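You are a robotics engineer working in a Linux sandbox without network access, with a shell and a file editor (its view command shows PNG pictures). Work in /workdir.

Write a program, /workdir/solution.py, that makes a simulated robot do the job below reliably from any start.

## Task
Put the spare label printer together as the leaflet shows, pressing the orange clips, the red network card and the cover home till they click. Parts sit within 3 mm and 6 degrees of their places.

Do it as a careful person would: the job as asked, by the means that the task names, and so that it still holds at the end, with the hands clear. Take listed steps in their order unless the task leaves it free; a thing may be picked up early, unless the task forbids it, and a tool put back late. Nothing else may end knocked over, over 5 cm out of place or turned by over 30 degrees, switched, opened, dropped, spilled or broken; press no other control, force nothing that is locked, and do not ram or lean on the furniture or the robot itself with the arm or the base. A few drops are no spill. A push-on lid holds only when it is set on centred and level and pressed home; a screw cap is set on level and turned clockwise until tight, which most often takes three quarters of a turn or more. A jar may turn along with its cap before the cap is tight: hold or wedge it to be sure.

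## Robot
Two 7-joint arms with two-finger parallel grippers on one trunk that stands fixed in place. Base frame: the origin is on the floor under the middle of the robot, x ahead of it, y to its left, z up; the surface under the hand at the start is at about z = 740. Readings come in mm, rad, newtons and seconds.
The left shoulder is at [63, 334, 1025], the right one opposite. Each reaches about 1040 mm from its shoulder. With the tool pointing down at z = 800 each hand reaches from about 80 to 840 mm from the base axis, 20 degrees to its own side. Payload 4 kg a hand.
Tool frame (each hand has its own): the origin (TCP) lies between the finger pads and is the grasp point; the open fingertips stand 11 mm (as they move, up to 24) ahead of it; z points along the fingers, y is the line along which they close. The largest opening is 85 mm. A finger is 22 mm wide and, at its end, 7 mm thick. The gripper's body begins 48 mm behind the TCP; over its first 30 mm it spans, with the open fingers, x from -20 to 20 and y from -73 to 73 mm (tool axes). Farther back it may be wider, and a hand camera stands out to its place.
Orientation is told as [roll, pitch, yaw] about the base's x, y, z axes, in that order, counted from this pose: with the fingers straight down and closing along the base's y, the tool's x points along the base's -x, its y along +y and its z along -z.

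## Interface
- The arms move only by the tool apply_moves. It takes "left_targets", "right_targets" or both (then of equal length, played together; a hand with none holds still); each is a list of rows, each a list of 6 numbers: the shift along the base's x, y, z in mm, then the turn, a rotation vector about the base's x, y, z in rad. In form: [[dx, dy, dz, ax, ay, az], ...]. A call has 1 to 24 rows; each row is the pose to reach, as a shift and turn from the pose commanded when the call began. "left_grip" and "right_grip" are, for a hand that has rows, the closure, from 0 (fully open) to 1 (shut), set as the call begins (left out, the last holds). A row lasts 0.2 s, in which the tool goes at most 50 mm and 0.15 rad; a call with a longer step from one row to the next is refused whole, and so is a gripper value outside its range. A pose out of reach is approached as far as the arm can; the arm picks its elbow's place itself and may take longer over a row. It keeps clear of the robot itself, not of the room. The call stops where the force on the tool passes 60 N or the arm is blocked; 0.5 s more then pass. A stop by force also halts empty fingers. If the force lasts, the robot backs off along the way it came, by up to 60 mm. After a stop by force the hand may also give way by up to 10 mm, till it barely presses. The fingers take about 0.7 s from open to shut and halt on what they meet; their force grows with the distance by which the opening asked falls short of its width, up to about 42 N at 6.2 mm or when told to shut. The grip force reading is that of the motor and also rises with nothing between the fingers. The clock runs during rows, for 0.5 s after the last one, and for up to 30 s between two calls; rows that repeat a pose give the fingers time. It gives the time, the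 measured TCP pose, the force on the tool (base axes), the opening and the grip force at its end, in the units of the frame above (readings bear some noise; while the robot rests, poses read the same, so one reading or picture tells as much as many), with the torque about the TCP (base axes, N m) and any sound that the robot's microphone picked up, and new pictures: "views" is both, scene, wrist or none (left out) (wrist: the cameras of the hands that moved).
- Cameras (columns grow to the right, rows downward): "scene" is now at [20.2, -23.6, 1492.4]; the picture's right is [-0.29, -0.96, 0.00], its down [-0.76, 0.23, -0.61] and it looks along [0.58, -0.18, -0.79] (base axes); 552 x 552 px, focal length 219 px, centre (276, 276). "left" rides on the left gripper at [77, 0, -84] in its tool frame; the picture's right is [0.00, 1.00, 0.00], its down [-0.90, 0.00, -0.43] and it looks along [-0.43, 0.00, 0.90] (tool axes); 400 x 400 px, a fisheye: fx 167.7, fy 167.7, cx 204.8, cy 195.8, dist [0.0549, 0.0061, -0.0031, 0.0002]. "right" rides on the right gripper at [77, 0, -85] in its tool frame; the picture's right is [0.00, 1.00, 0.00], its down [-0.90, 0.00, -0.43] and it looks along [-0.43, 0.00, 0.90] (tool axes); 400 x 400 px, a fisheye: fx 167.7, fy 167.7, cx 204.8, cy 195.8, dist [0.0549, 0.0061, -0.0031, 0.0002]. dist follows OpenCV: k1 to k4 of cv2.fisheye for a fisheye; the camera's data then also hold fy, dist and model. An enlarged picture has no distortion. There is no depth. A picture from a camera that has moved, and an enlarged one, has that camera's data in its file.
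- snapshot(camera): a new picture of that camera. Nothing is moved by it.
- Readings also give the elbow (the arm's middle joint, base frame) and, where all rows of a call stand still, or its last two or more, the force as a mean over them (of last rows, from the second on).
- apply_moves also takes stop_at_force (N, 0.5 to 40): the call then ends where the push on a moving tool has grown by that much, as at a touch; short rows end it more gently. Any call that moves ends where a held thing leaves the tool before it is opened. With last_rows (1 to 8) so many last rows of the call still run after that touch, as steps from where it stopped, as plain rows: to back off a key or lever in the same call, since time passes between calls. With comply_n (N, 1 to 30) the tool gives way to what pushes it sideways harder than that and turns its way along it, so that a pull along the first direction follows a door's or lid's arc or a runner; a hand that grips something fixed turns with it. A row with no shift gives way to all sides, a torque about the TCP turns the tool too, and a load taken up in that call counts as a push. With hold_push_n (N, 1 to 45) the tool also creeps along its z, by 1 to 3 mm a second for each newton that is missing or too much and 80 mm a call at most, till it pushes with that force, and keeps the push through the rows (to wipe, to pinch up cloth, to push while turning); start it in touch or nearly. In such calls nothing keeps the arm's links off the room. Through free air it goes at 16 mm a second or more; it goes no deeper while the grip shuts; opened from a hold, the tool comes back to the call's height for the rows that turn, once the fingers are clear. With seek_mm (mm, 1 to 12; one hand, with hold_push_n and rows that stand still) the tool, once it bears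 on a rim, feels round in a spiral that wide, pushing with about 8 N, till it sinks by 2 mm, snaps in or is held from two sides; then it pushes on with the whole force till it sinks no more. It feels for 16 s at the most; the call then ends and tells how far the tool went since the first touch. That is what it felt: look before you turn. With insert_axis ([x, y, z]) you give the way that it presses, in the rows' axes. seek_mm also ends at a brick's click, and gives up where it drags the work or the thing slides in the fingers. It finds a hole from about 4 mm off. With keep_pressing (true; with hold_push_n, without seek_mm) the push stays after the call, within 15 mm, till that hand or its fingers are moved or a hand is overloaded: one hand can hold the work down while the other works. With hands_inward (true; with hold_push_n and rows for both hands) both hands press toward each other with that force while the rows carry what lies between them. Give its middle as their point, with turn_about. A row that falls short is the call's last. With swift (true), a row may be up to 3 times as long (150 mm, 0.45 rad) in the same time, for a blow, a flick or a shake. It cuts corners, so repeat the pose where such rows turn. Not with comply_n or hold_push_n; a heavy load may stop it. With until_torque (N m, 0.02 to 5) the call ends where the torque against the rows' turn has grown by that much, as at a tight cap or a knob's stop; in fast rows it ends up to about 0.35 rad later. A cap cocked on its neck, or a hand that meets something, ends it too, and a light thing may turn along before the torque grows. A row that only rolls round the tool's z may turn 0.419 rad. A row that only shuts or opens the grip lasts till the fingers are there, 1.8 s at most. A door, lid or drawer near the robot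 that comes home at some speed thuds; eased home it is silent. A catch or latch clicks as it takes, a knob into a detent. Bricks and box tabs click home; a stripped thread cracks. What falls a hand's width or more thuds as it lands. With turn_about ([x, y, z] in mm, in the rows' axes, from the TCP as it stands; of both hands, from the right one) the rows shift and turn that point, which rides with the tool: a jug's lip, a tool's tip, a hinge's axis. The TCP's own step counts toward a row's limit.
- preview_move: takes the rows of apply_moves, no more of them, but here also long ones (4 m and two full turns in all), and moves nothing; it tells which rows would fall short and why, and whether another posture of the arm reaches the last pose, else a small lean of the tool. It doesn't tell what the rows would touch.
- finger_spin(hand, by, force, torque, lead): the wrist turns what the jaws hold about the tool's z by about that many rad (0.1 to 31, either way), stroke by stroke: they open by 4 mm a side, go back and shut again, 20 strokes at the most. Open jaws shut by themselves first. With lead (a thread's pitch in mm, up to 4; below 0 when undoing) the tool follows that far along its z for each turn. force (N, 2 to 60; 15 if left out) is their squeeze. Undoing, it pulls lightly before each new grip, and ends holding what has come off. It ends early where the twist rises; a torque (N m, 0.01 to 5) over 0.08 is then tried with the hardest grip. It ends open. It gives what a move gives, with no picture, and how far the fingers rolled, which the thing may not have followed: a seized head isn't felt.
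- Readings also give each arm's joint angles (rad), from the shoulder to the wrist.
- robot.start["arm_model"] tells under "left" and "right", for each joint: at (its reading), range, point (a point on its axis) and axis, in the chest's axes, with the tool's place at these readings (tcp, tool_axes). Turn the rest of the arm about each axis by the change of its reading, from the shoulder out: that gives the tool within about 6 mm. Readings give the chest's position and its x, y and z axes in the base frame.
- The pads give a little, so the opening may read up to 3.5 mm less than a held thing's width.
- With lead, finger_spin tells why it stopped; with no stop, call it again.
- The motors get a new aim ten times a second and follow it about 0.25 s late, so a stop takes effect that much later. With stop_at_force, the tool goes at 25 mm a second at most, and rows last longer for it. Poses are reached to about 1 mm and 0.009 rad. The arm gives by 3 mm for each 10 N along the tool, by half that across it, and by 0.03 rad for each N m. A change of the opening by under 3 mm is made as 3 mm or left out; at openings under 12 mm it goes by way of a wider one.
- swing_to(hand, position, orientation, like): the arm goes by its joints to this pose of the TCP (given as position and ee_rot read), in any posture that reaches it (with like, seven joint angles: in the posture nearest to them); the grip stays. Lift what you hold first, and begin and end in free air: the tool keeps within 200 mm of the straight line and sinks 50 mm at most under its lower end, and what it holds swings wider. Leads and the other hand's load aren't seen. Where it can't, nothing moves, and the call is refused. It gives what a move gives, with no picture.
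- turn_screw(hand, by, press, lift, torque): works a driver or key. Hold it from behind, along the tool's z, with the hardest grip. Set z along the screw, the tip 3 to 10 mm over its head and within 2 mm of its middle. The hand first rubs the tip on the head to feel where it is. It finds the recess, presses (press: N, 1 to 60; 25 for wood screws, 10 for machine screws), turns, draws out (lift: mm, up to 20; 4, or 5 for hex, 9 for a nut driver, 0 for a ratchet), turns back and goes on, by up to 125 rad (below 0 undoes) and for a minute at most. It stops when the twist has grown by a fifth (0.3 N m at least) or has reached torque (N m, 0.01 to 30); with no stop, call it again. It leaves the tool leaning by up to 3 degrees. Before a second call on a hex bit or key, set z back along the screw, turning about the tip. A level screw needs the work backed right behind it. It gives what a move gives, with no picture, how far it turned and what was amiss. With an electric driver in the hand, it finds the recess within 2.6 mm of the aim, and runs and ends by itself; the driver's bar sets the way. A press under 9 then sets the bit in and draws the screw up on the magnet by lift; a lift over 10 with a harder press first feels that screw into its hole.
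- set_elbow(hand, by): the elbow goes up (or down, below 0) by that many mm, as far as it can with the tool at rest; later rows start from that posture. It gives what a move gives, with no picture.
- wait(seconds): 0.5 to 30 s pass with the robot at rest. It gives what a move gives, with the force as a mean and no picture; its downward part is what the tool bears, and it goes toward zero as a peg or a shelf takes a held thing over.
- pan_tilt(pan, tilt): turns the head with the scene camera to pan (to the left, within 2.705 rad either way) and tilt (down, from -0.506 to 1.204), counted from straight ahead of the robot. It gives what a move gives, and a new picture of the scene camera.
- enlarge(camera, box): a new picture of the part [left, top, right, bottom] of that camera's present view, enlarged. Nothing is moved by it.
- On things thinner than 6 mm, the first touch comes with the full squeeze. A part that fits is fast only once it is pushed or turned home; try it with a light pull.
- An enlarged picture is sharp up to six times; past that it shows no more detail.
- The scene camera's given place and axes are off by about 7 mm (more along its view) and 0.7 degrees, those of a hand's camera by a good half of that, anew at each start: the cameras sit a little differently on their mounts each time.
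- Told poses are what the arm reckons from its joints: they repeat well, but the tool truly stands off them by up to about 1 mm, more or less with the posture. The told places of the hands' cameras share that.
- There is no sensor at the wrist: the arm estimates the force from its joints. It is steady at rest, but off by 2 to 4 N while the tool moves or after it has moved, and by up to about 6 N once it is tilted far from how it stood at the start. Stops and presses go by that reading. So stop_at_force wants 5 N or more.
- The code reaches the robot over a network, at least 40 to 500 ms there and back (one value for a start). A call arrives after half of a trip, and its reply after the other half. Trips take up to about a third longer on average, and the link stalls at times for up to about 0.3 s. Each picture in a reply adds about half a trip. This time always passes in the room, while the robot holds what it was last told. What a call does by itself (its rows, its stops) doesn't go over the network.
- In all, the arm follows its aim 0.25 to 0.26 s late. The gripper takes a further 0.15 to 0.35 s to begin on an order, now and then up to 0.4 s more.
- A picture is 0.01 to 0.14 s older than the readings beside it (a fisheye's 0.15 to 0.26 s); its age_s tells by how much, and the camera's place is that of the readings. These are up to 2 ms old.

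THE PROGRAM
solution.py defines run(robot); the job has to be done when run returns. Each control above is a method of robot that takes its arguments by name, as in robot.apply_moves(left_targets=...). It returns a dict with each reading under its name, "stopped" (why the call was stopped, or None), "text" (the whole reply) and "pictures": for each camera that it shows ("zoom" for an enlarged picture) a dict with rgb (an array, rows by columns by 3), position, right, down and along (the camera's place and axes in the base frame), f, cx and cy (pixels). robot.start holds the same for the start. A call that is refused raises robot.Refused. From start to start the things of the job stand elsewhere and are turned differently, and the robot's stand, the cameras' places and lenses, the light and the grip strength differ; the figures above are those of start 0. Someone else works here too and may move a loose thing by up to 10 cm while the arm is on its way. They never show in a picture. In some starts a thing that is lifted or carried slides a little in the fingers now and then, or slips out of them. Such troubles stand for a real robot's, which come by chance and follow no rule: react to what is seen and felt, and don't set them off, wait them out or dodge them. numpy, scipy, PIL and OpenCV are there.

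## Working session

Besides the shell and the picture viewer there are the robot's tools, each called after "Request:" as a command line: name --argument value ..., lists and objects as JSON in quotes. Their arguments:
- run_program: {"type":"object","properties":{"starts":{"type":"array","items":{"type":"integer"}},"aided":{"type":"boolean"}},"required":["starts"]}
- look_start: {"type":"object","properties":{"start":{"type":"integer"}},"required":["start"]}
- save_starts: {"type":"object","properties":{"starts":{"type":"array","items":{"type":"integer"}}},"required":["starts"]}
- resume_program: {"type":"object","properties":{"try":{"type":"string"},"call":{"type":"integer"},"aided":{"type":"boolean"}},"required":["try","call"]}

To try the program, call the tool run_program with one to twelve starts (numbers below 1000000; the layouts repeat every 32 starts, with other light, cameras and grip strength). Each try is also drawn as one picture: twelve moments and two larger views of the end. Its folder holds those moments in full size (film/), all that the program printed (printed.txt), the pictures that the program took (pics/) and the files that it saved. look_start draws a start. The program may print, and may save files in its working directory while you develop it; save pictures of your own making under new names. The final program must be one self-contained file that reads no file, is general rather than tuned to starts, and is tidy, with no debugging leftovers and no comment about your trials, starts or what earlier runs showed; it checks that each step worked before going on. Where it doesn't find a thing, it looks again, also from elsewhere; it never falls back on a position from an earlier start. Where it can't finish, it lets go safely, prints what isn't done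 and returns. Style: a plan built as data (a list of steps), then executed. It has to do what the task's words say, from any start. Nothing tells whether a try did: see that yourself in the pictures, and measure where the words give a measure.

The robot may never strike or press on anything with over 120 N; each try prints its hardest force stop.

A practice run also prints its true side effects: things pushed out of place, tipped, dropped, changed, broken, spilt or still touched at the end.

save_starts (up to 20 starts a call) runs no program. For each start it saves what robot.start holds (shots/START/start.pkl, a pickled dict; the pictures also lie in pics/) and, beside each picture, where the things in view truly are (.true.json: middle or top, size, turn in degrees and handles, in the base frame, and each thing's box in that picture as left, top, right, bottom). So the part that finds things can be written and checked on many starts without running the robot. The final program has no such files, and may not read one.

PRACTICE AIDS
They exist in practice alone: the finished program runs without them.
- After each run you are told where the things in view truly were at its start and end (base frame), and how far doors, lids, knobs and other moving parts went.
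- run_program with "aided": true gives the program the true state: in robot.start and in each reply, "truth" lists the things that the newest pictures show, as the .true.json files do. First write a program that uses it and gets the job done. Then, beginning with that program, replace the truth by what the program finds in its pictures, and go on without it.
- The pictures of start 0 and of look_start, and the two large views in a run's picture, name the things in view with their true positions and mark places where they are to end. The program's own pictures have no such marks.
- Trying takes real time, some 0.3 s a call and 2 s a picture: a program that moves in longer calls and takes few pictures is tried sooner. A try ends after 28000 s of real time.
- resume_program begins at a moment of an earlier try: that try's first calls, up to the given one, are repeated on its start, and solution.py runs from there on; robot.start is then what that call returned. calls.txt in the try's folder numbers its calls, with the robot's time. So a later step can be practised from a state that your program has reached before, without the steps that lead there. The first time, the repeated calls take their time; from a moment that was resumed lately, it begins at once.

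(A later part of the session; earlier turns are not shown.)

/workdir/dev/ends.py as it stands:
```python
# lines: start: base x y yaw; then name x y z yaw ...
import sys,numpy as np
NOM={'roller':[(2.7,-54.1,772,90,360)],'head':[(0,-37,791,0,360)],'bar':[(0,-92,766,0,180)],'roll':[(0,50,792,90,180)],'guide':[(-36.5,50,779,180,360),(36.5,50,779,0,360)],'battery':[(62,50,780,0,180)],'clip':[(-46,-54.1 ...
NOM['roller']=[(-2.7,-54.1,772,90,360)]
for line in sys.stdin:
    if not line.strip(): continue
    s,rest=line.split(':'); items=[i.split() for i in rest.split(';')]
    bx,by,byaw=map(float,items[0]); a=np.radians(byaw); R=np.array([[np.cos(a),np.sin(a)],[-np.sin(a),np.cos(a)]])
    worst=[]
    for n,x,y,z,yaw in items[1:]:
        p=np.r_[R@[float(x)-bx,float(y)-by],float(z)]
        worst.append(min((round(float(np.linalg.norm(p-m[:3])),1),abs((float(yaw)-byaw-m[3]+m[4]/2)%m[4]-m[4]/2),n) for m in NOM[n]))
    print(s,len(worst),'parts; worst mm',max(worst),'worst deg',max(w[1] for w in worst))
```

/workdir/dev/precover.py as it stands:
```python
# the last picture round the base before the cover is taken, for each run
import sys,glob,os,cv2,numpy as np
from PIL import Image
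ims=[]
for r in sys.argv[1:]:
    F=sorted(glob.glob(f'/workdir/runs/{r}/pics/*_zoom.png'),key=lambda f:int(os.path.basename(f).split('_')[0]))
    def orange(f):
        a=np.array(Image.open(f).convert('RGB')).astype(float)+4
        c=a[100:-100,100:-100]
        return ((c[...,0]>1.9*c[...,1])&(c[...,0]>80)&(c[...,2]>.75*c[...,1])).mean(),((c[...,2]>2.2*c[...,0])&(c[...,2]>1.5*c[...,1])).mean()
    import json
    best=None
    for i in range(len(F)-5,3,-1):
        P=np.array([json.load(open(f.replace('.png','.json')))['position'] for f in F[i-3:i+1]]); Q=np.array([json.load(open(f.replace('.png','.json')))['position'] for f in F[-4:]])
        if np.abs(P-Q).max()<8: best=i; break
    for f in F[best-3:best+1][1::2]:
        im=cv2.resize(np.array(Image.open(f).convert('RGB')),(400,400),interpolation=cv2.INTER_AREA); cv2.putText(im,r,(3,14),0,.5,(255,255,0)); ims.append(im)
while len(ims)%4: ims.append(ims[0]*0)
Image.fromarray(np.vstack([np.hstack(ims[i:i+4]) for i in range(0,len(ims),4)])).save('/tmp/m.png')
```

Request:
run_program --starts '[80,81,82,83,84,85]'

```text
start 80: the program ran to its end; ended at 2216 s after 1128 calls; force stops 0; side effects: none; picture: runs/051_start80/film.png
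truly, at the start (base frame, mm): spare printer base middle [595.0, -287.0, 767.0], turned -91.0 degrees; platen roller middle [516.0, -89.0, 757.0], turned -2.0 degrees; print head middle [383.0, -259.0, 751.0], turned 74.0 degrees; peel bar middle [355.0, -152.0, 754.0], turned 22.0 degrees; narrow label roll middle [691.0, -97.0, 777.0], turned -2.0 degrees; roll guide middle [590.0, 44.0, 767.0], turned -90.0 degrees; roll guide middle [377.0, 152.0, 767.0], turned 166.0 degrees; battery pack middle [378.0, -366.0, 768.0], turned 142.0 degrees; bearing clip middle [754.0, -402.0, 748.0], turned 24.0 degrees; bearing clip middle [616.0, -497.0, 748.0], turned -115.0 degrees; network card middle [675.0, 94.0, 746.0], turned 66.0 degrees; spare printer cover middle [537.0, -730.0, 771.0], turned 32.0 degrees; parts board middle [617.0, -95.0, 746.0], turned -92.0 degrees; thumb nut middle [573.0, 178.0, 748.0], turned 90.0 degrees; thumb nut middle [515.0, 178.0, 748.0], turned 90.0 degrees; thumb nut middle [573.0, 238.0, 748.0], turned 90.0 degrees
truly, at the end (base frame, mm): spare printer base middle [595.0, -287.0, 767.0], turned -91.0 degrees; platen roller middle [541.0, -284.0, 772.0], turned -1.0 degrees; print head middle [558.0, -287.0, 791.0], turned -91.0 degrees; peel bar middle [503.0, -285.0, 766.0], turned 89.0 degrees; narrow label roll middle [645.0, -289.0, 792.0], turned -1.0 degrees; roll guide middle [646.0, -252.0, 779.0], turned 89.0 degrees; roll guide middle [645.0, -324.0, 779.0], turned -91.0 degrees; battery pack middle [643.0, -350.0, 780.0], turned 89.0 degrees; bearing clip middle [542.0, -240.0, 789.0], turned -91.0 degrees; bearing clip middle [540.0, -332.0, 789.0], turned -91.0 degrees; network card middle [646.0, -226.0,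 778.0], turned 89.0 degrees; spare printer cover middle [607.0, -287.0, 816.0], turned 89.0 degrees; thumb nut middle [515.0, 238.0, 748.0], turned 90.0 degrees; guide rail middle [640.0, 355.0, 756.0], turned 0.0 degrees; thumb nut middle [573.0, 238.0, 748.0], turned 90.0 degrees; guide rail middle [640.0, 303.0, 756.0], turned 0.0 degrees
peel bar: the bar slipped out of the fingers
peel bar: the bar is not where it was
network card: the card slipped out of the fingers
The printer is put together.

start 81: the program ran to its end; ended at 1826 s after 922 calls; force stops 0; side effects: none; picture: runs/051_start81/film.png
truly, at the start (base frame, mm): spare printer base middle [685.0, -307.0, 767.0], turned -87.0 degrees; platen roller middle [579.0, -103.0, 757.0], turned 0.0 degrees; print head middle [839.0, -48.0, 751.0], turned -101.0 degrees; peel bar middle [423.0, -160.0, 754.0], turned -147.0 degrees; narrow label roll middle [755.0, -105.0, 777.0], turned 0.0 degrees; roll guide middle [657.0, 46.0, 767.0], turned 117.0 degrees; roll guide middle [666.0, 122.0, 767.0], turned 134.0 degrees; battery pack middle [539.0, -476.0, 768.0], turned -145.0 degrees; bearing clip middle [517.0, -376.0, 748.0], turned -149.0 degrees; bearing clip middle [517.0, -611.0, 748.0], turned 57.0 degrees; network card middle [430.0, -20.0, 746.0], turned 20.0 degrees; spare printer cover middle [680.0, -524.0, 771.0], turned -92.0 degrees; thumb nut middle [565.0, 178.0, 748.0], turned 90.0 degrees; thumb nut middle [565.0, 238.0, 748.0], turned 90.0 degrees; thumb nut middle [623.0, 178.0, 748.0], turned 90.0 degrees; parts board middle [680.0, -105.0, 746.0], turned -90.0 degrees
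truly, at the end (base frame, mm): spare printer base middle [686.0, -307.0, 767.0], turned -87.0 degrees; platen roller middle [632.0, -307.0, 772.0], turned 4.0 degrees; print head middle [649.0, -309.0, 791.0], turned -87.0 degrees; peel bar middle [594.0, -312.0, 766.0], turned 93.0 degrees; narrow label roll middle [736.0, -304.0, 792.0], turned -177.0 degrees; roll guide middle [734.0, -267.0, 779.0], turned 93.0 degrees; roll guide middle [737.0, -340.0, 779.0], turned -87.0 degrees; battery pack middle [739.0, -366.0, 780.0], turned -87.0 degrees; bearing clip middle [629.0, -264.0, 789.0], turned -87.0 degrees; bearing clip middle [634.0, -356.0, 789.0], turned 93.0 degrees; network card middle [732.0, -242.0, 778.0], turned 94.0 degrees; spare printer cover middle [698.0, -306.0, 816.0], turned 93.0 degrees; thumb nut middle [565.0, 238.0, 748.0], turned 90.0 degrees; thumb nut middle [623.0, 238.0, 748.0], turned 90.0 degrees; thumb nut middle [565.0, 178.0, 748.0], turned 90.0 degrees; guide rail middle [690.0, 355.0, 756.0], turned 0.0 degrees
right guide: the guide slipped out of the fingers
The printer is put together.

start 82: the program ran to its end; ended at 1521 s after 880 calls; force stops 0; side effects: none; picture: runs/051_start82/film.png
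truly, at the start (base frame, mm): spare printer base middle [654.0, -322.0, 767.0], turned 166.0 degrees; platen roller middle [529.0, -102.0, 757.0], turned 0.0 degrees; print head middle [744.0, 40.0, 751.0], turned 6.0 degrees; peel bar middle [776.0, 149.0, 754.0], turned -134.0 degrees; narrow label roll middle [705.0, -105.0, 777.0], turned 0.0 degrees; roll guide middle [434.0, -213.0, 767.0], turned 116.0 degrees; roll guide middle [651.0, 4.0, 767.0], turned -85.0 degrees; battery pack middle [608.0, -703.0, 768.0], turned 105.0 degrees; bearing clip middle [398.0, -320.0, 748.0], turned -162.0 degrees; bearing clip middle [421.0, -415.0, 748.0], turned -68.0 degrees; network card middle [442.0, 20.0, 746.0], turned -27.0 degrees; spare printer cover middle [675.0, -545.0, 771.0], turned -90.0 degrees; thumb nut middle [515.0, 178.0, 748.0], turned 90.0 degrees; thumb nut middle [573.0, 178.0, 748.0], turned 90.0 degrees; thumb nut middle [515.0, 238.0, 748.0], turned 90.0 degrees; thumb nut middle [573.0, 238.0, 748.0], turned 90.0 degrees
truly, at the end (base frame, mm): spare printer base middle [654.0, -322.0, 767.0], turned 166.0 degrees; platen roller middle [670.0, -270.0, 772.0], turned -104.0 degrees; print head middle [663.0, -286.0, 791.0], turned 166.0 degrees; peel bar middle [676.0, -232.0, 766.0], turned 166.0 degrees; narrow label roll middle [642.0, -370.0, 792.0], turned 76.0 degrees; roll guide middle [677.0, -379.0, 779.0], turned -14.0 degrees; roll guide middle [607.0, -362.0, 779.0], turned 166.0 degrees; battery pack middle [582.0, -355.0, 780.0], turned -15.0 degrees; bearing clip middle [712.0, -280.0, 789.0], turned 166.0 degrees; bearing clip middle [623.0, -258.0, 789.0], turned 166.0 degrees; network card middle [703.0, -385.0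, 778.0], turned -14.0 degrees; spare printer cover middle [651.0, -334.0, 816.0], turned 166.0 degrees; thumb nut middle [515.0, 238.0, 748.0], turned 90.0 degrees; guide rail middle [640.0, 355.0, 756.0], turned 0.0 degrees; thumb nut middle [573.0, 238.0, 748.0], turned 90.0 degrees; guide rail middle [640.0, 303.0, 756.0], turned 0.0 degrees
left guide: the guide slipped out of the fingers
The printer is put together.

start 83: the program ran to its end; ended at 1616 s after 929 calls; force stops 0; side effects: none; picture: runs/051_start83/film.png
truly, at the start (base frame, mm): spare printer base middle [622.0, -313.0, 767.0], turned -177.0 degrees; platen roller middle [536.0, -103.0, 757.0], turned 0.0 degrees; print head middle [754.0, 41.0, 751.0], turned 38.0 degrees; peel bar middle [400.0, -198.0, 754.0], turned 42.0 degrees; narrow label roll middle [712.0, -104.0, 777.0], turned 0.0 degrees; roll guide middle [614.0, 38.0, 767.0], turned 31.0 degrees; roll guide middle [698.0, 170.0, 767.0], turned 141.0 degrees; battery pack middle [451.0, -328.0, 768.0], turned -30.0 degrees; bearing clip middle [761.0, -333.0, 748.0], turned -28.0 degrees; bearing clip middle [515.0, -487.0, 748.0], turned 92.0 degrees; network card middle [487.0, 25.0, 746.0], turned 113.0 degrees; spare printer cover middle [611.0, -637.0, 771.0], turned -92.0 degrees; thumb nut middle [515.0, 178.0, 748.0], turned 90.0 degrees; parts board middle [637.0, -105.0, 746.0], turned -90.0 degrees; thumb nut middle [573.0, 178.0, 748.0], turned 90.0 degrees; thumb nut middle [515.0, 238.0, 748.0], turned 90.0 degrees
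truly, at the end (base frame, mm): spare printer base middle [622.0, -313.0, 767.0], turned -177.0 degrees; platen roller middle [622.0, -259.0, 772.0], turned -88.0 degrees; print head middle [621.0, -276.0, 791.0], turned -177.0 degrees; peel bar middle [618.0, -221.0, 766.0], turned 2.0 degrees; narrow label roll middle [625.0, -363.0, 792.0], turned 93.0 degrees; roll guide middle [661.0, -362.0, 779.0], turned 3.0 degrees; roll guide middle [588.0, -365.0, 779.0], turned -177.0 degrees; battery pack middle [563.0, -366.0, 780.0], turned 2.0 degrees; bearing clip middle [574.0, -261.0, 789.0], turned 3.0 degrees; network card middle [686.0, -360.0, 778.0], turned 3.0 degrees; spare printer cover middle [623.0, -326.0, 816.0], turned 3.0 degrees; thumb nut middle [515.0, 238.0, 748.0], turned 90.0 degrees; guide rail middle [640.0, 355.0, 756.0], turned 0.0 degrees; thumb nut middle [573.0, 238.0, 748.0], turned 90.0 degrees; guide rail middle [640.0, 303.0, 756.0], turned 0.0 degrees; thumb nut middle [515.0, 178.0, 748.0], turned 90.0 degrees
The printer is put together.

start 84: the program ran to its end; ended at 2028 s after 969 calls; force stops 0; side effects: none; picture: runs/051_start84/film.png
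truly, at the start (base frame, mm): spare printer base middle [580.0, -298.0, 767.0], turned -96.0 degrees; platen roller middle [529.0, -102.0, 757.0], turned 0.0 degrees; print head middle [762.0, -258.0, 751.0], turned -175.0 degrees; peel bar middle [589.0, 0.0, 754.0], turned -6.0 degrees; narrow label roll middle [705.0, -105.0, 777.0], turned 0.0 degrees; roll guide middle [430.0, -84.0, 767.0], turned -62.0 degrees; roll guide middle [443.0, 46.0, 767.0], turned -132.0 degrees; battery pack middle [407.0, -422.0, 768.0], turned -120.0 degrees; bearing clip middle [474.0, -571.0, 748.0], turned -127.0 degrees; bearing clip middle [601.0, -428.0, 748.0], turned -117.0 degrees; network card middle [667.0, 74.0, 746.0], turned -6.0 degrees; spare printer cover middle [640.0, -572.0, 771.0], turned -101.0 degrees; thumb nut middle [515.0, 178.0, 748.0], turned 90.0 degrees; thumb nut middle [573.0, 178.0, 748.0], turned 90.0 degrees; thumb nut middle [515.0, 238.0, 748.0], turned 90.0 degrees; parts board middle [630.0, -105.0, 746.0], turned -90.0 degrees
truly, at the end (base frame, mm): spare printer base middle [580.0, -298.0, 767.0], turned -96.0 degrees; platen roller middle [527.0, -290.0, 772.0], turned -6.0 degrees; peel bar middle [489.0, -288.0, 766.0], turned -96.0 degrees; narrow label roll middle [630.0, -304.0, 792.0], turned -6.0 degrees; roll guide middle [634.0, -268.0, 779.0], turned 84.0 degrees; roll guide middle [626.0, -340.0, 779.0], turned -96.0 degrees; battery pack middle [622.0, -365.0, 780.0], turned 83.0 degrees; bearing clip middle [521.0, -338.0, 789.0], turned -97.0 degrees; bearing clip middle [531.0, -247.0, 789.0], turned 84.0 degrees; network card middle [637.0, -242.0, 778.0], turned -96.0 degrees; spare printer cover middle [592.0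, -300.0, 816.0], turned 84.0 degrees; thumb nut middle [515.0, 238.0, 748.0], turned 90.0 degrees; guide rail middle [640.0, 355.0, 756.0], turned 0.0 degrees; thumb nut middle [573.0, 238.0, 748.0], turned 90.0 degrees; guide rail middle [640.0, 303.0, 756.0], turned 0.0 degrees; thumb nut middle [515.0, 178.0, 748.0], turned 90.0 degrees
right guide: the guide slipped out of the fingers
network card: the card is not where it was
The printer is put together.

start 85: the program ran to its end; ended at 1455 s after 696 calls; force stops 0; side effects: none; picture: runs/051_start85/film.png
truly, at the start (base frame, mm): spare printer base middle [699.0, -316.0, 767.0], turned -95.0 degrees; platen roller middle [629.0, -102.0, 757.0], turned 0.0 degrees; print head middle [709.0, -159.0, 759.0], turned 79.0 degrees; peel bar middle [664.0, 92.0, 754.0], turned -115.0 degrees; narrow label roll middle [805.0, -105.0, 777.0], turned 0.0 degrees; roll guide middle [562.0, 120.0, 767.0], turned 58.0 degrees; roll guide middle [513.0, -80.0, 767.0], turned -123.0 degrees; battery pack middle [484.0, -291.0, 768.0], turned 160.0 degrees; bearing clip middle [608.0, -530.0, 748.0], turned -62.0 degrees; bearing clip middle [484.0, -532.0, 748.0], turned -114.0 degrees; network card middle [433.0, -18.0, 746.0], turned -19.0 degrees; spare printer cover middle [749.0, -559.0, 771.0], turned 99.0 degrees; thumb nut middle [615.0, 178.0, 748.0], turned 90.0 degrees; thumb nut middle [615.0, 238.0, 748.0], turned 90.0 degrees; thumb nut middle [673.0, 178.0, 748.0], turned 90.0 degrees
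truly, at the end (base frame, mm): spare printer base middle [700.0, -316.0, 767.0], turned -95.0 degrees; platen roller middle [646.0, -308.0, 772.0], turned -4.0 degrees; print head middle [663.0, -312.0, 791.0], turned -95.0 degrees; peel bar middle [608.0, -308.0, 766.0], turned -95.0 degrees; narrow label roll middle [749.0, -319.0, 792.0], turned 175.0 degrees; roll guide middle [746.0, -355.0, 779.0], turned -95.0 degrees; roll guide middle [753.0, -283.0, 779.0], turned 85.0 degrees; battery pack middle [745.0, -382.0, 780.0], turned 86.0 degrees; bearing clip middle [650.0, -265.0, 789.0], turned -95.0 degrees; bearing clip middle [642.0, -357.0, 789.0], turned -95.0 degrees; network card middle [755.0, -258.0, 778.0], turned 85.0 degrees; spare printer cover middle [712.0, -317.0, 816.0], turned 85.0 degrees; glue remover spray trigger middle [29.0, -660.0, 1080.0], turned to -0.0 degrees (shut 0.0, open 20.0); thumb nut middle [615.0, 238.0, 748.0], turned 90.0 degrees; glue remover spray middle [0.0, -650.0, 1012.0], turned 160.0 degrees; thumb nut middle [615.0, 178.0, 748.0], turned 90.0 degrees
truly, parts that move: glue remover spray trigger turns from 0 (shut) to 20 (open) degrees: -0 at the start, -0 to -0 on the way, -0 at the end
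The printer is put together.
```

```bash
cd /workdir; python3 dev/ends.py <<'E' | tee /tmp/ends_051.txt
80: 595 -287 -91; roller 541 -284 772 -1; head 558 -287 791 -91; bar 503 -285 766 89; roll 645 -289 792 -1; guide 646 -252 779 89; guide 645 -324 779 -91; battery 643 -350 780 89; clip 542 -240 789 -91; clip 540 -332 789 -91; card 646 -226 778 89; cover 607 -287 816 89
81: 686 -307 -87; roller 632 -307 772 4; head 649 -309 791 -87; bar 594 -312 766 93; roll 736 -304 792 -177; guide 734 -267 779 93; guide 737 -340 779 -87; battery 739 -366 780 -87; clip 629 -264 789 -87; clip 634 -356 789 93; card 732 -242 778 94; cover 698 -306 816 93
82: 654 -322 166; roller 670 -270 772 -104; head 663 -286 791 166; bar 676 -232 766 166; roll 642 -370 792 76; guide 677 -379 779 -14; guide 607 -362 779 166; battery 582 -355 780 -15; clip 712 -280 789 166; clip 623 -258 789 166; card 703 -385 778 -14; cover 651 -334 816 166
83: 622 -313 -177; roller 622 -259 772 -88; head 621 -276 791 -177; bar 618 -221 766 2; roll 625 -363 792 93; guide 661 -362 779 3; guide 588 -365 779 -177; battery 563 -366 780 2; clip 574 -261 789 3; card 686 -360 778 3; cover 623 -326 816 3
84: 580 -298 -96; roller 527 -290 772 -6; bar 489 -288 766 -96; roll 630 -304 792 -6; guide 634 -268 779 84; guide 626 -340 779 -96; battery 622 -365 780 83; clip 521 -338 789 -97; clip 531 -247 789 84; card 637 -242 778 -96; cover 592 -300 816 84
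85: 700 -316 -95; roller 646 -308 772 -4; head 663 -312 791 -95; bar 608 -308 766 -95; roll 749 -319 792 175; guide 746 -355 779 -95; guide 753 -283 779 85; battery 745 -382 780 86; clip 650 -265 789 -95; clip 642 -357 789 -95; card 755 -258 778 85; cover 712 -317 816 85
E
```

```text
80 11 parts; worst mm (1.1, 0.0, 'roll') worst deg 0.0
81 11 parts; worst mm (1.2, 0.0, 'guide') worst deg 1.0
82 11 parts; worst mm (1.1, 0.0, 'card') worst deg 1.0
83 10 parts; worst mm (1.0, 0.0, 'guide') worst deg 1.0
84 10 parts; worst mm (1.3, 1.0, 'battery') worst deg 1.0
85 11 parts; worst mm (1.8, 0.0, 'guide') worst deg 1.0
```

Request:
run_program --starts '[86,87,88,89,90,91]'

```text
start 86: the program ran to its end; ended at 1744 s after 989 calls; force stops 0; side effects: none; picture: runs/052_start86/film.png
truly, at the start (base frame, mm): spare printer base middle [645.0, -353.0, 767.0], turned 90.0 degrees; platen roller middle [548.0, -156.0, 757.0], turned 1.0 degrees; print head middle [622.0, -88.0, 759.0], turned -149.0 degrees; peel bar middle [368.0, -137.0, 754.0], turned -154.0 degrees; narrow label roll middle [724.0, -155.0, 777.0], turned 1.0 degrees; roll guide middle [792.0, 53.0, 767.0], turned 37.0 degrees; roll guide middle [568.0, 3.0, 767.0], turned -100.0 degrees; battery pack middle [456.0, -633.0, 768.0], turned -97.0 degrees; bearing clip middle [527.0, -591.0, 748.0], turned 86.0 degrees; bearing clip middle [533.0, -546.0, 748.0], turned -17.0 degrees; network card middle [673.0, 110.0, 746.0], turned -122.0 degrees; spare printer cover middle [685.0, -593.0, 771.0], turned -92.0 degrees; thumb nut middle [515.0, 128.0, 748.0], turned 90.0 degrees; thumb nut middle [515.0, 188.0, 748.0], turned 90.0 degrees; thumb nut middle [573.0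, 128.0, 748.0], turned 90.0 degrees; thumb nut middle [573.0, 188.0, 748.0], turned 90.0 degrees
truly, at the end (base frame, mm): spare printer base middle [645.0, -353.0, 767.0], turned 90.0 degrees; platen roller middle [699.0, -356.0, 772.0], turned -180.0 degrees; print head middle [682.0, -353.0, 791.0], turned 90.0 degrees; peel bar middle [737.0, -353.0, 766.0], turned -90.0 degrees; narrow label roll middle [595.0, -353.0, 792.0], turned 180.0 degrees; roll guide middle [595.0, -316.0, 779.0], turned 90.0 degrees; roll guide middle [596.0, -390.0, 779.0], turned -90.0 degrees; battery pack middle [595.0, -291.0, 780.0], turned 90.0 degrees; bearing clip middle [699.0, -307.0, 789.0], turned 90.0 degrees; bearing clip middle [699.0, -399.0, 789.0], turned -90.0 degrees; network card middle [595.0, -415.0, 778.0], turned -90.0 degrees; spare printer cover middle [633.0, -353.0, 816.0], turned -90.0 degrees; guide rail middle [640.0, 305.0, 756.0], turned 0.0 degrees; thumb nut middle [515.0, 188.0, 748.0], turned 90.0 degrees; guide rail middle [640.0, 253.0, 756.0], turned 0.0 degrees; thumb nut middle [573.0, 188.0, 748.0], turned 90.0 degrees
left clip: the clip slipped out of the fingers
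network card: the card slipped out of the fingers
The printer is put together.

start 87: the program ran to its end; ended at 1614 s after 913 calls; force stops 0; side effects: none; picture: runs/052_start87/film.png
truly, at the start (base frame, mm): spare printer base middle [720.0, -322.0, 767.0], turned 3.0 degrees; platen roller middle [579.0, -102.0, 757.0], turned 0.0 degrees; print head middle [431.0, -59.0, 751.0], turned 160.0 degrees; peel bar middle [495.0, -153.0, 754.0], turned 54.0 degrees; narrow label roll middle [755.0, -105.0, 777.0], turned 0.0 degrees; roll guide middle [879.0, 25.0, 767.0], turned 70.0 degrees; roll guide middle [720.0, 145.0, 767.0], turned -66.0 degrees; battery pack middle [591.0, -259.0, 768.0], turned -2.0 degrees; bearing clip middle [552.0, -335.0, 748.0], turned 0.0 degrees; bearing clip middle [593.0, -405.0, 748.0], turned -4.0 degrees; network card middle [846.0, -207.0, 746.0], turned -105.0 degrees; spare printer cover middle [682.0, -541.0, 771.0], turned -89.0 degrees; thumb nut middle [565.0, 178.0, 748.0], turned 90.0 degrees; parts board middle [680.0, -105.0, 746.0], turned -90.0 degrees; thumb nut middle [565.0, 238.0, 748.0], turned 90.0 degrees; thumb nut middle [623.0, 178.0, 748.0], turned 90.0 degrees
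truly, at the end (base frame, mm): spare printer base middle [720.0, -322.0, 767.0], turned 3.0 degrees; platen roller middle [721.0, -376.0, 772.0], turned 93.0 degrees; print head middle [722.0, -359.0, 791.0], turned 3.0 degrees; peel bar middle [725.0, -413.0, 766.0], turned 3.0 degrees; narrow label roll middle [718.0, -272.0, 792.0], turned 93.0 degrees; roll guide middle [682.0, -274.0, 779.0], turned -177.0 degrees; roll guide middle [754.0, -270.0, 779.0], turned 3.0 degrees; battery pack middle [780.0, -268.0, 780.0], turned 3.0 degrees; bearing clip middle [769.0, -373.0, 789.0], turned 3.0 degrees; bearing clip middle [677.0, -378.0, 789.0], turned 3.0 degrees; network card middle [656.0, -275.0, 778.0], turned 3.0 degrees; spare printer cover middle [720.0, -309.0, 816.0], turned 3.0 degrees; thumb nut middle [565.0, 238.0, 748.0], turned 90.0 degrees; thumb nut middle [623.0, 238.0, 748.0], turned 90.0 degrees; thumb nut middle [565.0, 178.0, 748.0], turned 90.0 degrees; guide rail middle [690.0, 355.0, 756.0], turned 0.0 degrees
print head: the head slipped out of the fingers
The printer is put together.

start 88: the program ran to its end; ended at 1590 s after 820 calls; force stops 0; side effects: none; picture: runs/052_start88/film.png
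truly, at the start (base frame, mm): spare printer base middle [581.0, -347.0, 767.0], turned -108.0 degrees; platen roller middle [521.0, -134.0, 757.0], turned 6.0 degrees; print head middle [672.0, 86.0, 751.0], turned -50.0 degrees; peel bar middle [508.0, 10.0, 754.0], turned 13.0 degrees; narrow label roll middle [695.0, -116.0, 777.0], turned 6.0 degrees; roll guide middle [512.0, 73.0, 767.0], turned -166.0 degrees; roll guide middle [438.0, -136.0, 767.0], turned -33.0 degrees; battery pack middle [410.0, -242.0, 768.0], turned 131.0 degrees; bearing clip middle [421.0, -405.0, 748.0], turned 71.0 degrees; bearing clip middle [735.0, -492.0, 748.0], turned 106.0 degrees; network card middle [289.0, -132.0, 746.0], turned -42.0 degrees; spare printer cover middle [658.0, -669.0, 771.0], turned -180.0 degrees; thumb nut middle [515.0, 178.0, 748.0], turned 90.0 degrees; thumb nut middle [573.0, 178.0, 748.0], turned 90.0 degrees; thumb nut middle [515.0, 238.0, 748.0], turned 90.0 degrees; parts board middle [621.0, -125.0, 746.0], turned -84.0 degrees
truly, at the end (base frame, mm): spare printer base middle [581.0, -347.0, 767.0], turned -108.0 degrees; platen roller middle [530.0, -328.0, 772.0], turned -17.0 degrees; print head middle [545.0, -336.0, 791.0], turned -108.0 degrees; peel bar middle [493.0, -319.0, 766.0], turned -108.0 degrees; narrow label roll middle [629.0, -362.0, 792.0], turned -18.0 degrees; roll guide middle [618.0, -397.0, 779.0], turned -108.0 degrees; roll guide middle [640.0, -327.0, 779.0], turned 73.0 degrees; battery pack middle [610.0, -422.0, 780.0], turned -108.0 degrees; bearing clip middle [543.0, -287.0, 789.0], turned 72.0 degrees; bearing clip middle [516.0, -375.0, 789.0], turned 72.0 degrees; network card middle [647.0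, -303.0, 778.0], turned -108.0 degrees; spare printer cover middle [593.0, -351.0, 816.0], turned 72.0 degrees; thumb nut middle [515.0, 238.0, 748.0], turned 90.0 degrees; guide rail middle [640.0, 355.0, 756.0], turned 0.0 degrees; thumb nut middle [573.0, 238.0, 748.0], turned 90.0 degrees; guide rail middle [640.0, 303.0, 756.0], turned 0.0 degrees
left clip: the clip is not where it was
The printer is put together.

start 89: the program ran to its end; ended at 1424 s after 728 calls; force stops 0; side effects: none; picture: runs/052_start89/film.png
truly, at the start (base frame, mm): spare printer base middle [609.0, -327.0, 767.0], turned -86.0 degrees; platen roller middle [529.0, -102.0, 757.0], turned 0.0 degrees; print head middle [660.0, 169.0, 751.0], turned -70.0 degrees; peel bar middle [364.0, -24.0, 754.0], turned 120.0 degrees; narrow label roll middle [705.0, -105.0, 777.0], turned 0.0 degrees; roll guide middle [459.0, 98.0, 767.0], turned 126.0 degrees; roll guide middle [440.0, -233.0, 767.0], turned 87.0 degrees; battery pack middle [440.0, -348.0, 768.0], turned -152.0 degrees; bearing clip middle [380.0, -276.0, 748.0], turned 166.0 degrees; bearing clip middle [762.0, -269.0, 748.0], turned -18.0 degrees; network card middle [666.0, 13.0, 746.0], turned 85.0 degrees; spare printer cover middle [639.0, -579.0, 771.0], turned -123.0 degrees; thumb nut middle [515.0, 178.0, 748.0], turned 90.0 degrees; thumb nut middle [573.0, 178.0, 748.0], turned 90.0 degrees; thumb nut middle [515.0, 238.0, 748.0], turned 90.0 degrees; parts board middle [630.0, -105.0, 746.0], turned -90.0 degrees
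truly, at the end (base frame, mm): spare printer base middle [609.0, -327.0, 767.0], turned -86.0 degrees; platen roller middle [555.0, -329.0, 772.0], turned 4.0 degrees; print head middle [572.0, -330.0, 791.0], turned -86.0 degrees; peel bar middle [518.0, -334.0, 766.0], turned -86.0 degrees; narrow label roll middle [659.0, -323.0, 792.0], turned 4.0 degrees; roll guide middle [662.0, -361.0, 779.0], turned -86.0 degrees; roll guide middle [657.0, -287.0, 779.0], turned 94.0 degrees; battery pack middle [664.0, -386.0, 780.0], turned 94.0 degrees; bearing clip middle [552.0, -285.0, 789.0], turned -86.0 degrees; network card middle [655.0, -262.0, 778.0], turned 94.0 degrees; spare printer cover middle [622.0, -327.0, 816.0], turned 94.0 degrees; thumb nut middle [515.0, 238.0, 748.0], turned 90.0 degrees; guide rail middle [640.0, 355.0, 756.0], turned 0.0 degrees; thumb nut middle [573.0, 238.0, 748.0], turned 90.0 degrees; guide rail middle [640.0, 303.0, 756.0], turned 0.0 degrees; thumb nut middle [515.0, 178.0, 748.0], turned 90.0 degrees
The printer is put together.

start 90: the program ran to its end; ended at 1767 s after 990 calls; force stops 0; side effects: none; picture: runs/052_start90/film.png
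truly, at the start (base frame, mm): spare printer base middle [521.0, -367.0, 767.0], turned -101.0 degrees; platen roller middle [537.0, -151.0, 757.0], turned -1.0 degrees; print head middle [725.0, -291.0, 751.0], turned 169.0 degrees; peel bar middle [726.0, 43.0, 754.0], turned 105.0 degrees; narrow label roll middle [713.0, -157.0, 777.0], turned -1.0 degrees; roll guide middle [413.0, -136.0, 767.0], turned -36.0 degrees; roll guide middle [479.0, -17.0, 767.0], turned 173.0 degrees; battery pack middle [443.0, -664.0, 768.0], turned -57.0 degrees; bearing clip middle [702.0, -418.0, 748.0], turned -114.0 degrees; bearing clip middle [414.0, -582.0, 748.0], turned -122.0 degrees; network card middle [637.0, -5.0, 746.0], turned -4.0 degrees; spare printer cover middle [678.0, -639.0, 771.0], turned -175.0 degrees; thumb nut middle [515.0, 128.0, 748.0], turned 90.0 degrees; thumb nut middle [573.0, 128.0, 748.0], turned 90.0 degrees; thumb nut middle [515.0, 188.0, 748.0], turned 90.0 degrees; thumb nut middle [573.0, 188.0, 748.0], turned 90.0 degrees
truly, at the end (base frame, mm): spare printer base middle [521.0, -367.0, 767.0], turned -101.0 degrees; platen roller middle [468.0, -354.0, 772.0], turned -11.0 degrees; peel bar middle [430.0, -349.0, 766.0], turned -101.0 degrees; narrow label roll middle [570.0, -377.0, 792.0], turned 169.0 degrees; roll guide middle [564.0, -412.0, 779.0], turned -101.0 degrees; roll guide middle [577.0, -342.0, 779.0], turned 79.0 degrees; battery pack middle [559.0, -438.0, 780.0], turned 79.0 degrees; bearing clip middle [477.0, -312.0, 789.0], turned -101.0 degrees; bearing clip middle [459.0, -402.0, 789.0], turned -101.0 degrees; network card middle [582.0, -316.0, 778.0], turned 79.0 degrees; spare printer cover middle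 [533.0, -370.0, 816.0], turned 79.0 degrees; guide rail middle [640.0, 305.0, 756.0], turned 0.0 degrees; thumb nut middle [515.0, 188.0, 748.0], turned 90.0 degrees; guide rail middle [640.0, 253.0, 756.0], turned 0.0 degrees; thumb nut middle [573.0, 188.0, 748.0], turned 90.0 degrees; thumb nut middle [515.0, 128.0, 748.0], turned 90.0 degrees
right clip: the clip is not where it was
left guide: the guide slipped out of the fingers
The printer is put together.

start 91: the program ran to its end; ended at 1615 s after 842 calls; force stops 0; side effects: none; picture: runs/052_start91/film.png
truly, at the start (base frame, mm): spare printer base middle [616.0, -294.0, 767.0], turned -90.0 degrees; platen roller middle [529.0, -103.0, 757.0], turned 0.0 degrees; print head middle [438.0, -156.0, 751.0], turned -105.0 degrees; peel bar middle [518.0, 10.0, 754.0], turned 12.0 degrees; narrow label roll middle [705.0, -105.0, 777.0], turned 0.0 degrees; roll guide middle [590.0, 31.0, 767.0], turned -2.0 degrees; roll guide middle [436.0, 72.0, 767.0], turned 86.0 degrees; battery pack middle [453.0, -365.0, 768.0], turned -95.0 degrees; bearing clip middle [422.0, -294.0, 748.0], turned 23.0 degrees; bearing clip middle [517.0, -479.0, 748.0], turned 95.0 degrees; network card middle [660.0, 60.0, 746.0], turned 164.0 degrees; spare printer cover middle [699.0, -535.0, 771.0], turned 83.0 degrees; parts board middle [630.0, -105.0, 746.0], turned -90.0 degrees; thumb nut middle [515.0, 178.0, 748.0], turned 90.0 degrees; thumb nut middle [573.0, 178.0, 748.0], turned 90.0 degrees; thumb nut middle [515.0, 238.0, 748.0], turned 90.0 degrees
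truly, at the end (base frame, mm): spare printer base middle [616.0, -294.0, 767.0], turned -90.0 degrees; platen roller middle [562.0, -292.0, 772.0], turned 0.0 degrees; print head middle [579.0, -294.0, 791.0], turned -89.0 degrees; peel bar middle [524.0, -294.0, 766.0], turned -90.0 degrees; narrow label roll middle [666.0, -294.0, 792.0], turned 0.0 degrees; roll guide middle [667.0, -257.0, 779.0], turned 90.0 degrees; roll guide middle [667.0, -329.0, 779.0], turned -90.0 degrees; battery pack middle [667.0, -355.0, 780.0], turned -90.0 degrees; bearing clip middle [562.0, -248.0, 789.0], turned 90.0 degrees; bearing clip middle [563.0, -340.0, 789.0], turned 90.0 degrees; network card middle [666.0, -232.0, 778.0], turned -90.0 degrees; spare printer cover middle [629.0, -294.0, 816.0], turned -90.0 degrees; thumb nut middle [515.0, 238.0, 748.0], turned 90.0 degrees; guide rail middle [640.0, 355.0, 756.0], turned 0.0 degrees; thumb nut middle [573.0, 238.0, 748.0], turned 90.0 degrees; guide rail middle [640.0, 303.0, 756.0], turned 0.0 degrees
print head: the head is not where it was
The printer is put together.
```

```bash
cd /workdir; python3 dev/ends.py <<'E' | tee /tmp/ends_052.txt
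86: 645 -353 90; roller 699 -356 772 -180; head 682 -353 791 90; bar 737 -353 766 -90; roll 595 -353 792 180; guide 595 -316 779 90; guide 596 -390 779 -90; battery 595 -291 780 90; clip 699 -307 789 90; clip 699 -399 789 -90; card 595 -415 778 -90; cover 633 -353 816 -90
87: 720 -322 3; roller 721 -376 772 93; head 722 -359 791 3; bar 725 -413 766 3; roll 718 -272 792 93; guide 682 -274 779 -177; guide 754 -270 779 3; battery 780 -268 780 3; clip 769 -373 789 3; clip 677 -378 789 3; card 656 -275 778 3; cover 720 -309 816 3
88: 581 -347 -108; roller 530 -328 772 -17; head 545 -336 791 -108; bar 493 -319 766 -108; roll 629 -362 792 -18; guide 618 -397 779 -108; guide 640 -327 779 73; battery 610 -422 780 -108; clip 543 -287 789 72; clip 516 -375 789 72; card 647 -303 778 -108; cover 593 -351 816 72
89: 609 -327 -86; roller 555 -329 772 4; head 572 -330 791 -86; bar 518 -334 766 -86; roll 659 -323 792 4; guide 662 -361 779 -86; guide 657 -287 779 94; battery 664 -386 780 94; clip 552 -285 789 -86; card 655 -262 778 94; cover 622 -327 816 94
90: 521 -367 -101; roller 468 -354 772 -11; bar 430 -349 766 -101; roll 570 -377 792 169; guide 564 -412 779 -101; guide 577 -342 779 79; battery 559 -438 780 79; clip 477 -312 789 -101; clip 459 -402 789 -101; card 582 -316 778 79; cover 533 -370 816 79
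91: 616 -294 -90; roller 562 -292 772 0; head 579 -294 791 -89; bar 524 -294 766 -90; roll 666 -294 792 0; guide 667 -257 779 90; guide 667 -329 779 -90; battery 667 -355 780 -90; clip 562 -248 789 90; clip 563 -340 789 90; card 666 -232 778 -90; cover 629 -294 816 -90
E
cmp solution.py /tmp/final_051.py && echo same; cmp solution.py runs/052_start91/solution.py && echo ran; python3 dev/precover.py 051_start83 051_start84 052_start89 052_start90
```

```text
86 11 parts; worst mm (1.1, 0.0, 'guide') worst deg 0.0
87 11 parts; worst mm (1.1, 0.0, 'guide') worst deg 0.0
88 11 parts; worst mm (1.2, 0.0, 'clip') worst deg 1.0
89 10 parts; worst mm (1.2, 0.0, 'guide') worst deg 0.0
90 10 parts; worst mm (1.3, 0.0, 'guide') worst deg 0.0
91 11 parts; worst mm (1.8, 0.0, 'guide') worst deg 1.0
same
ran
```

View /tmp/m.png

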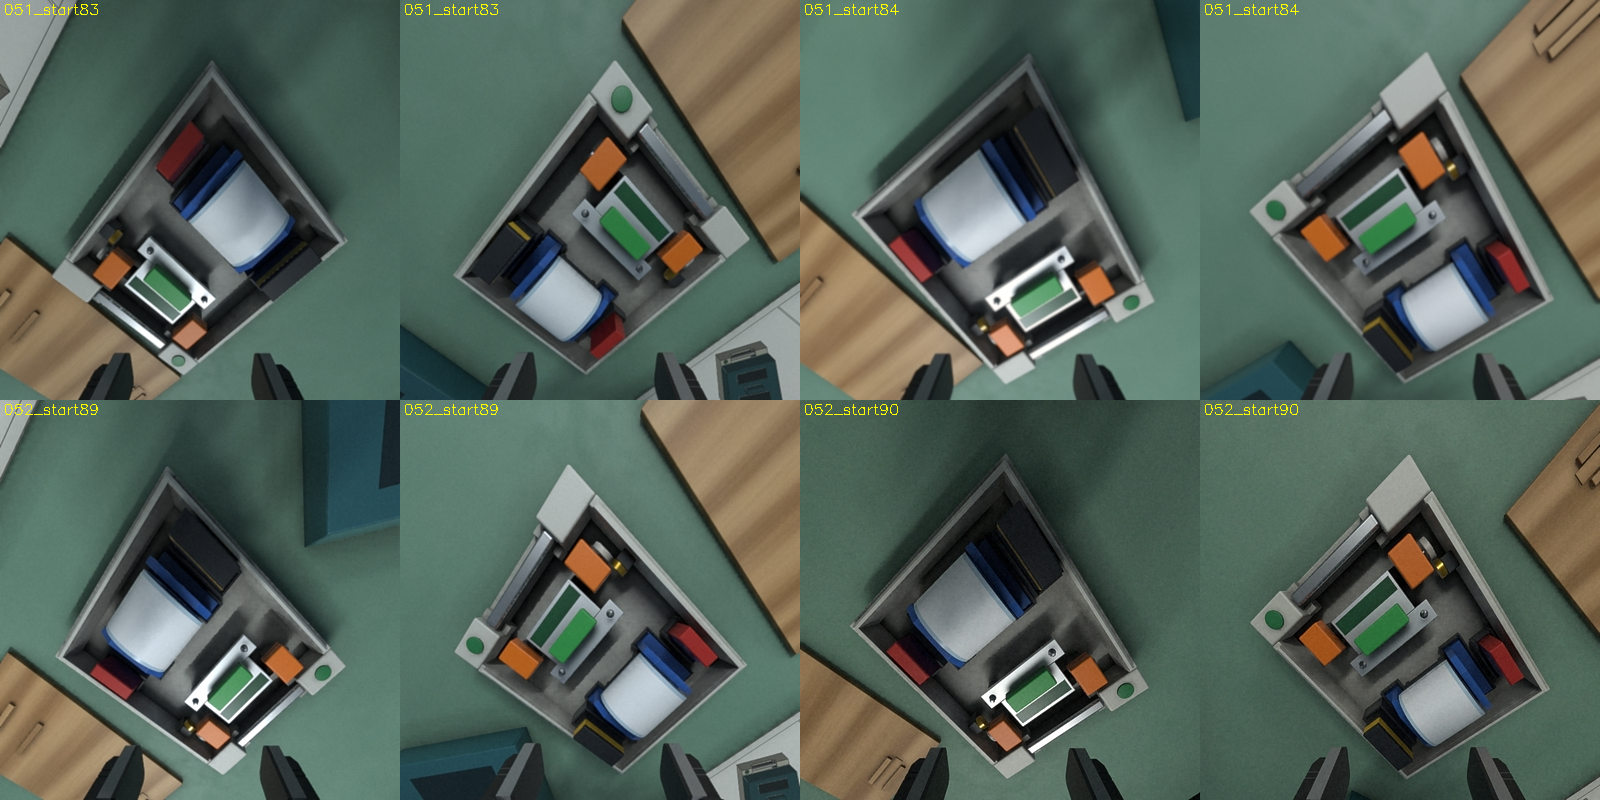

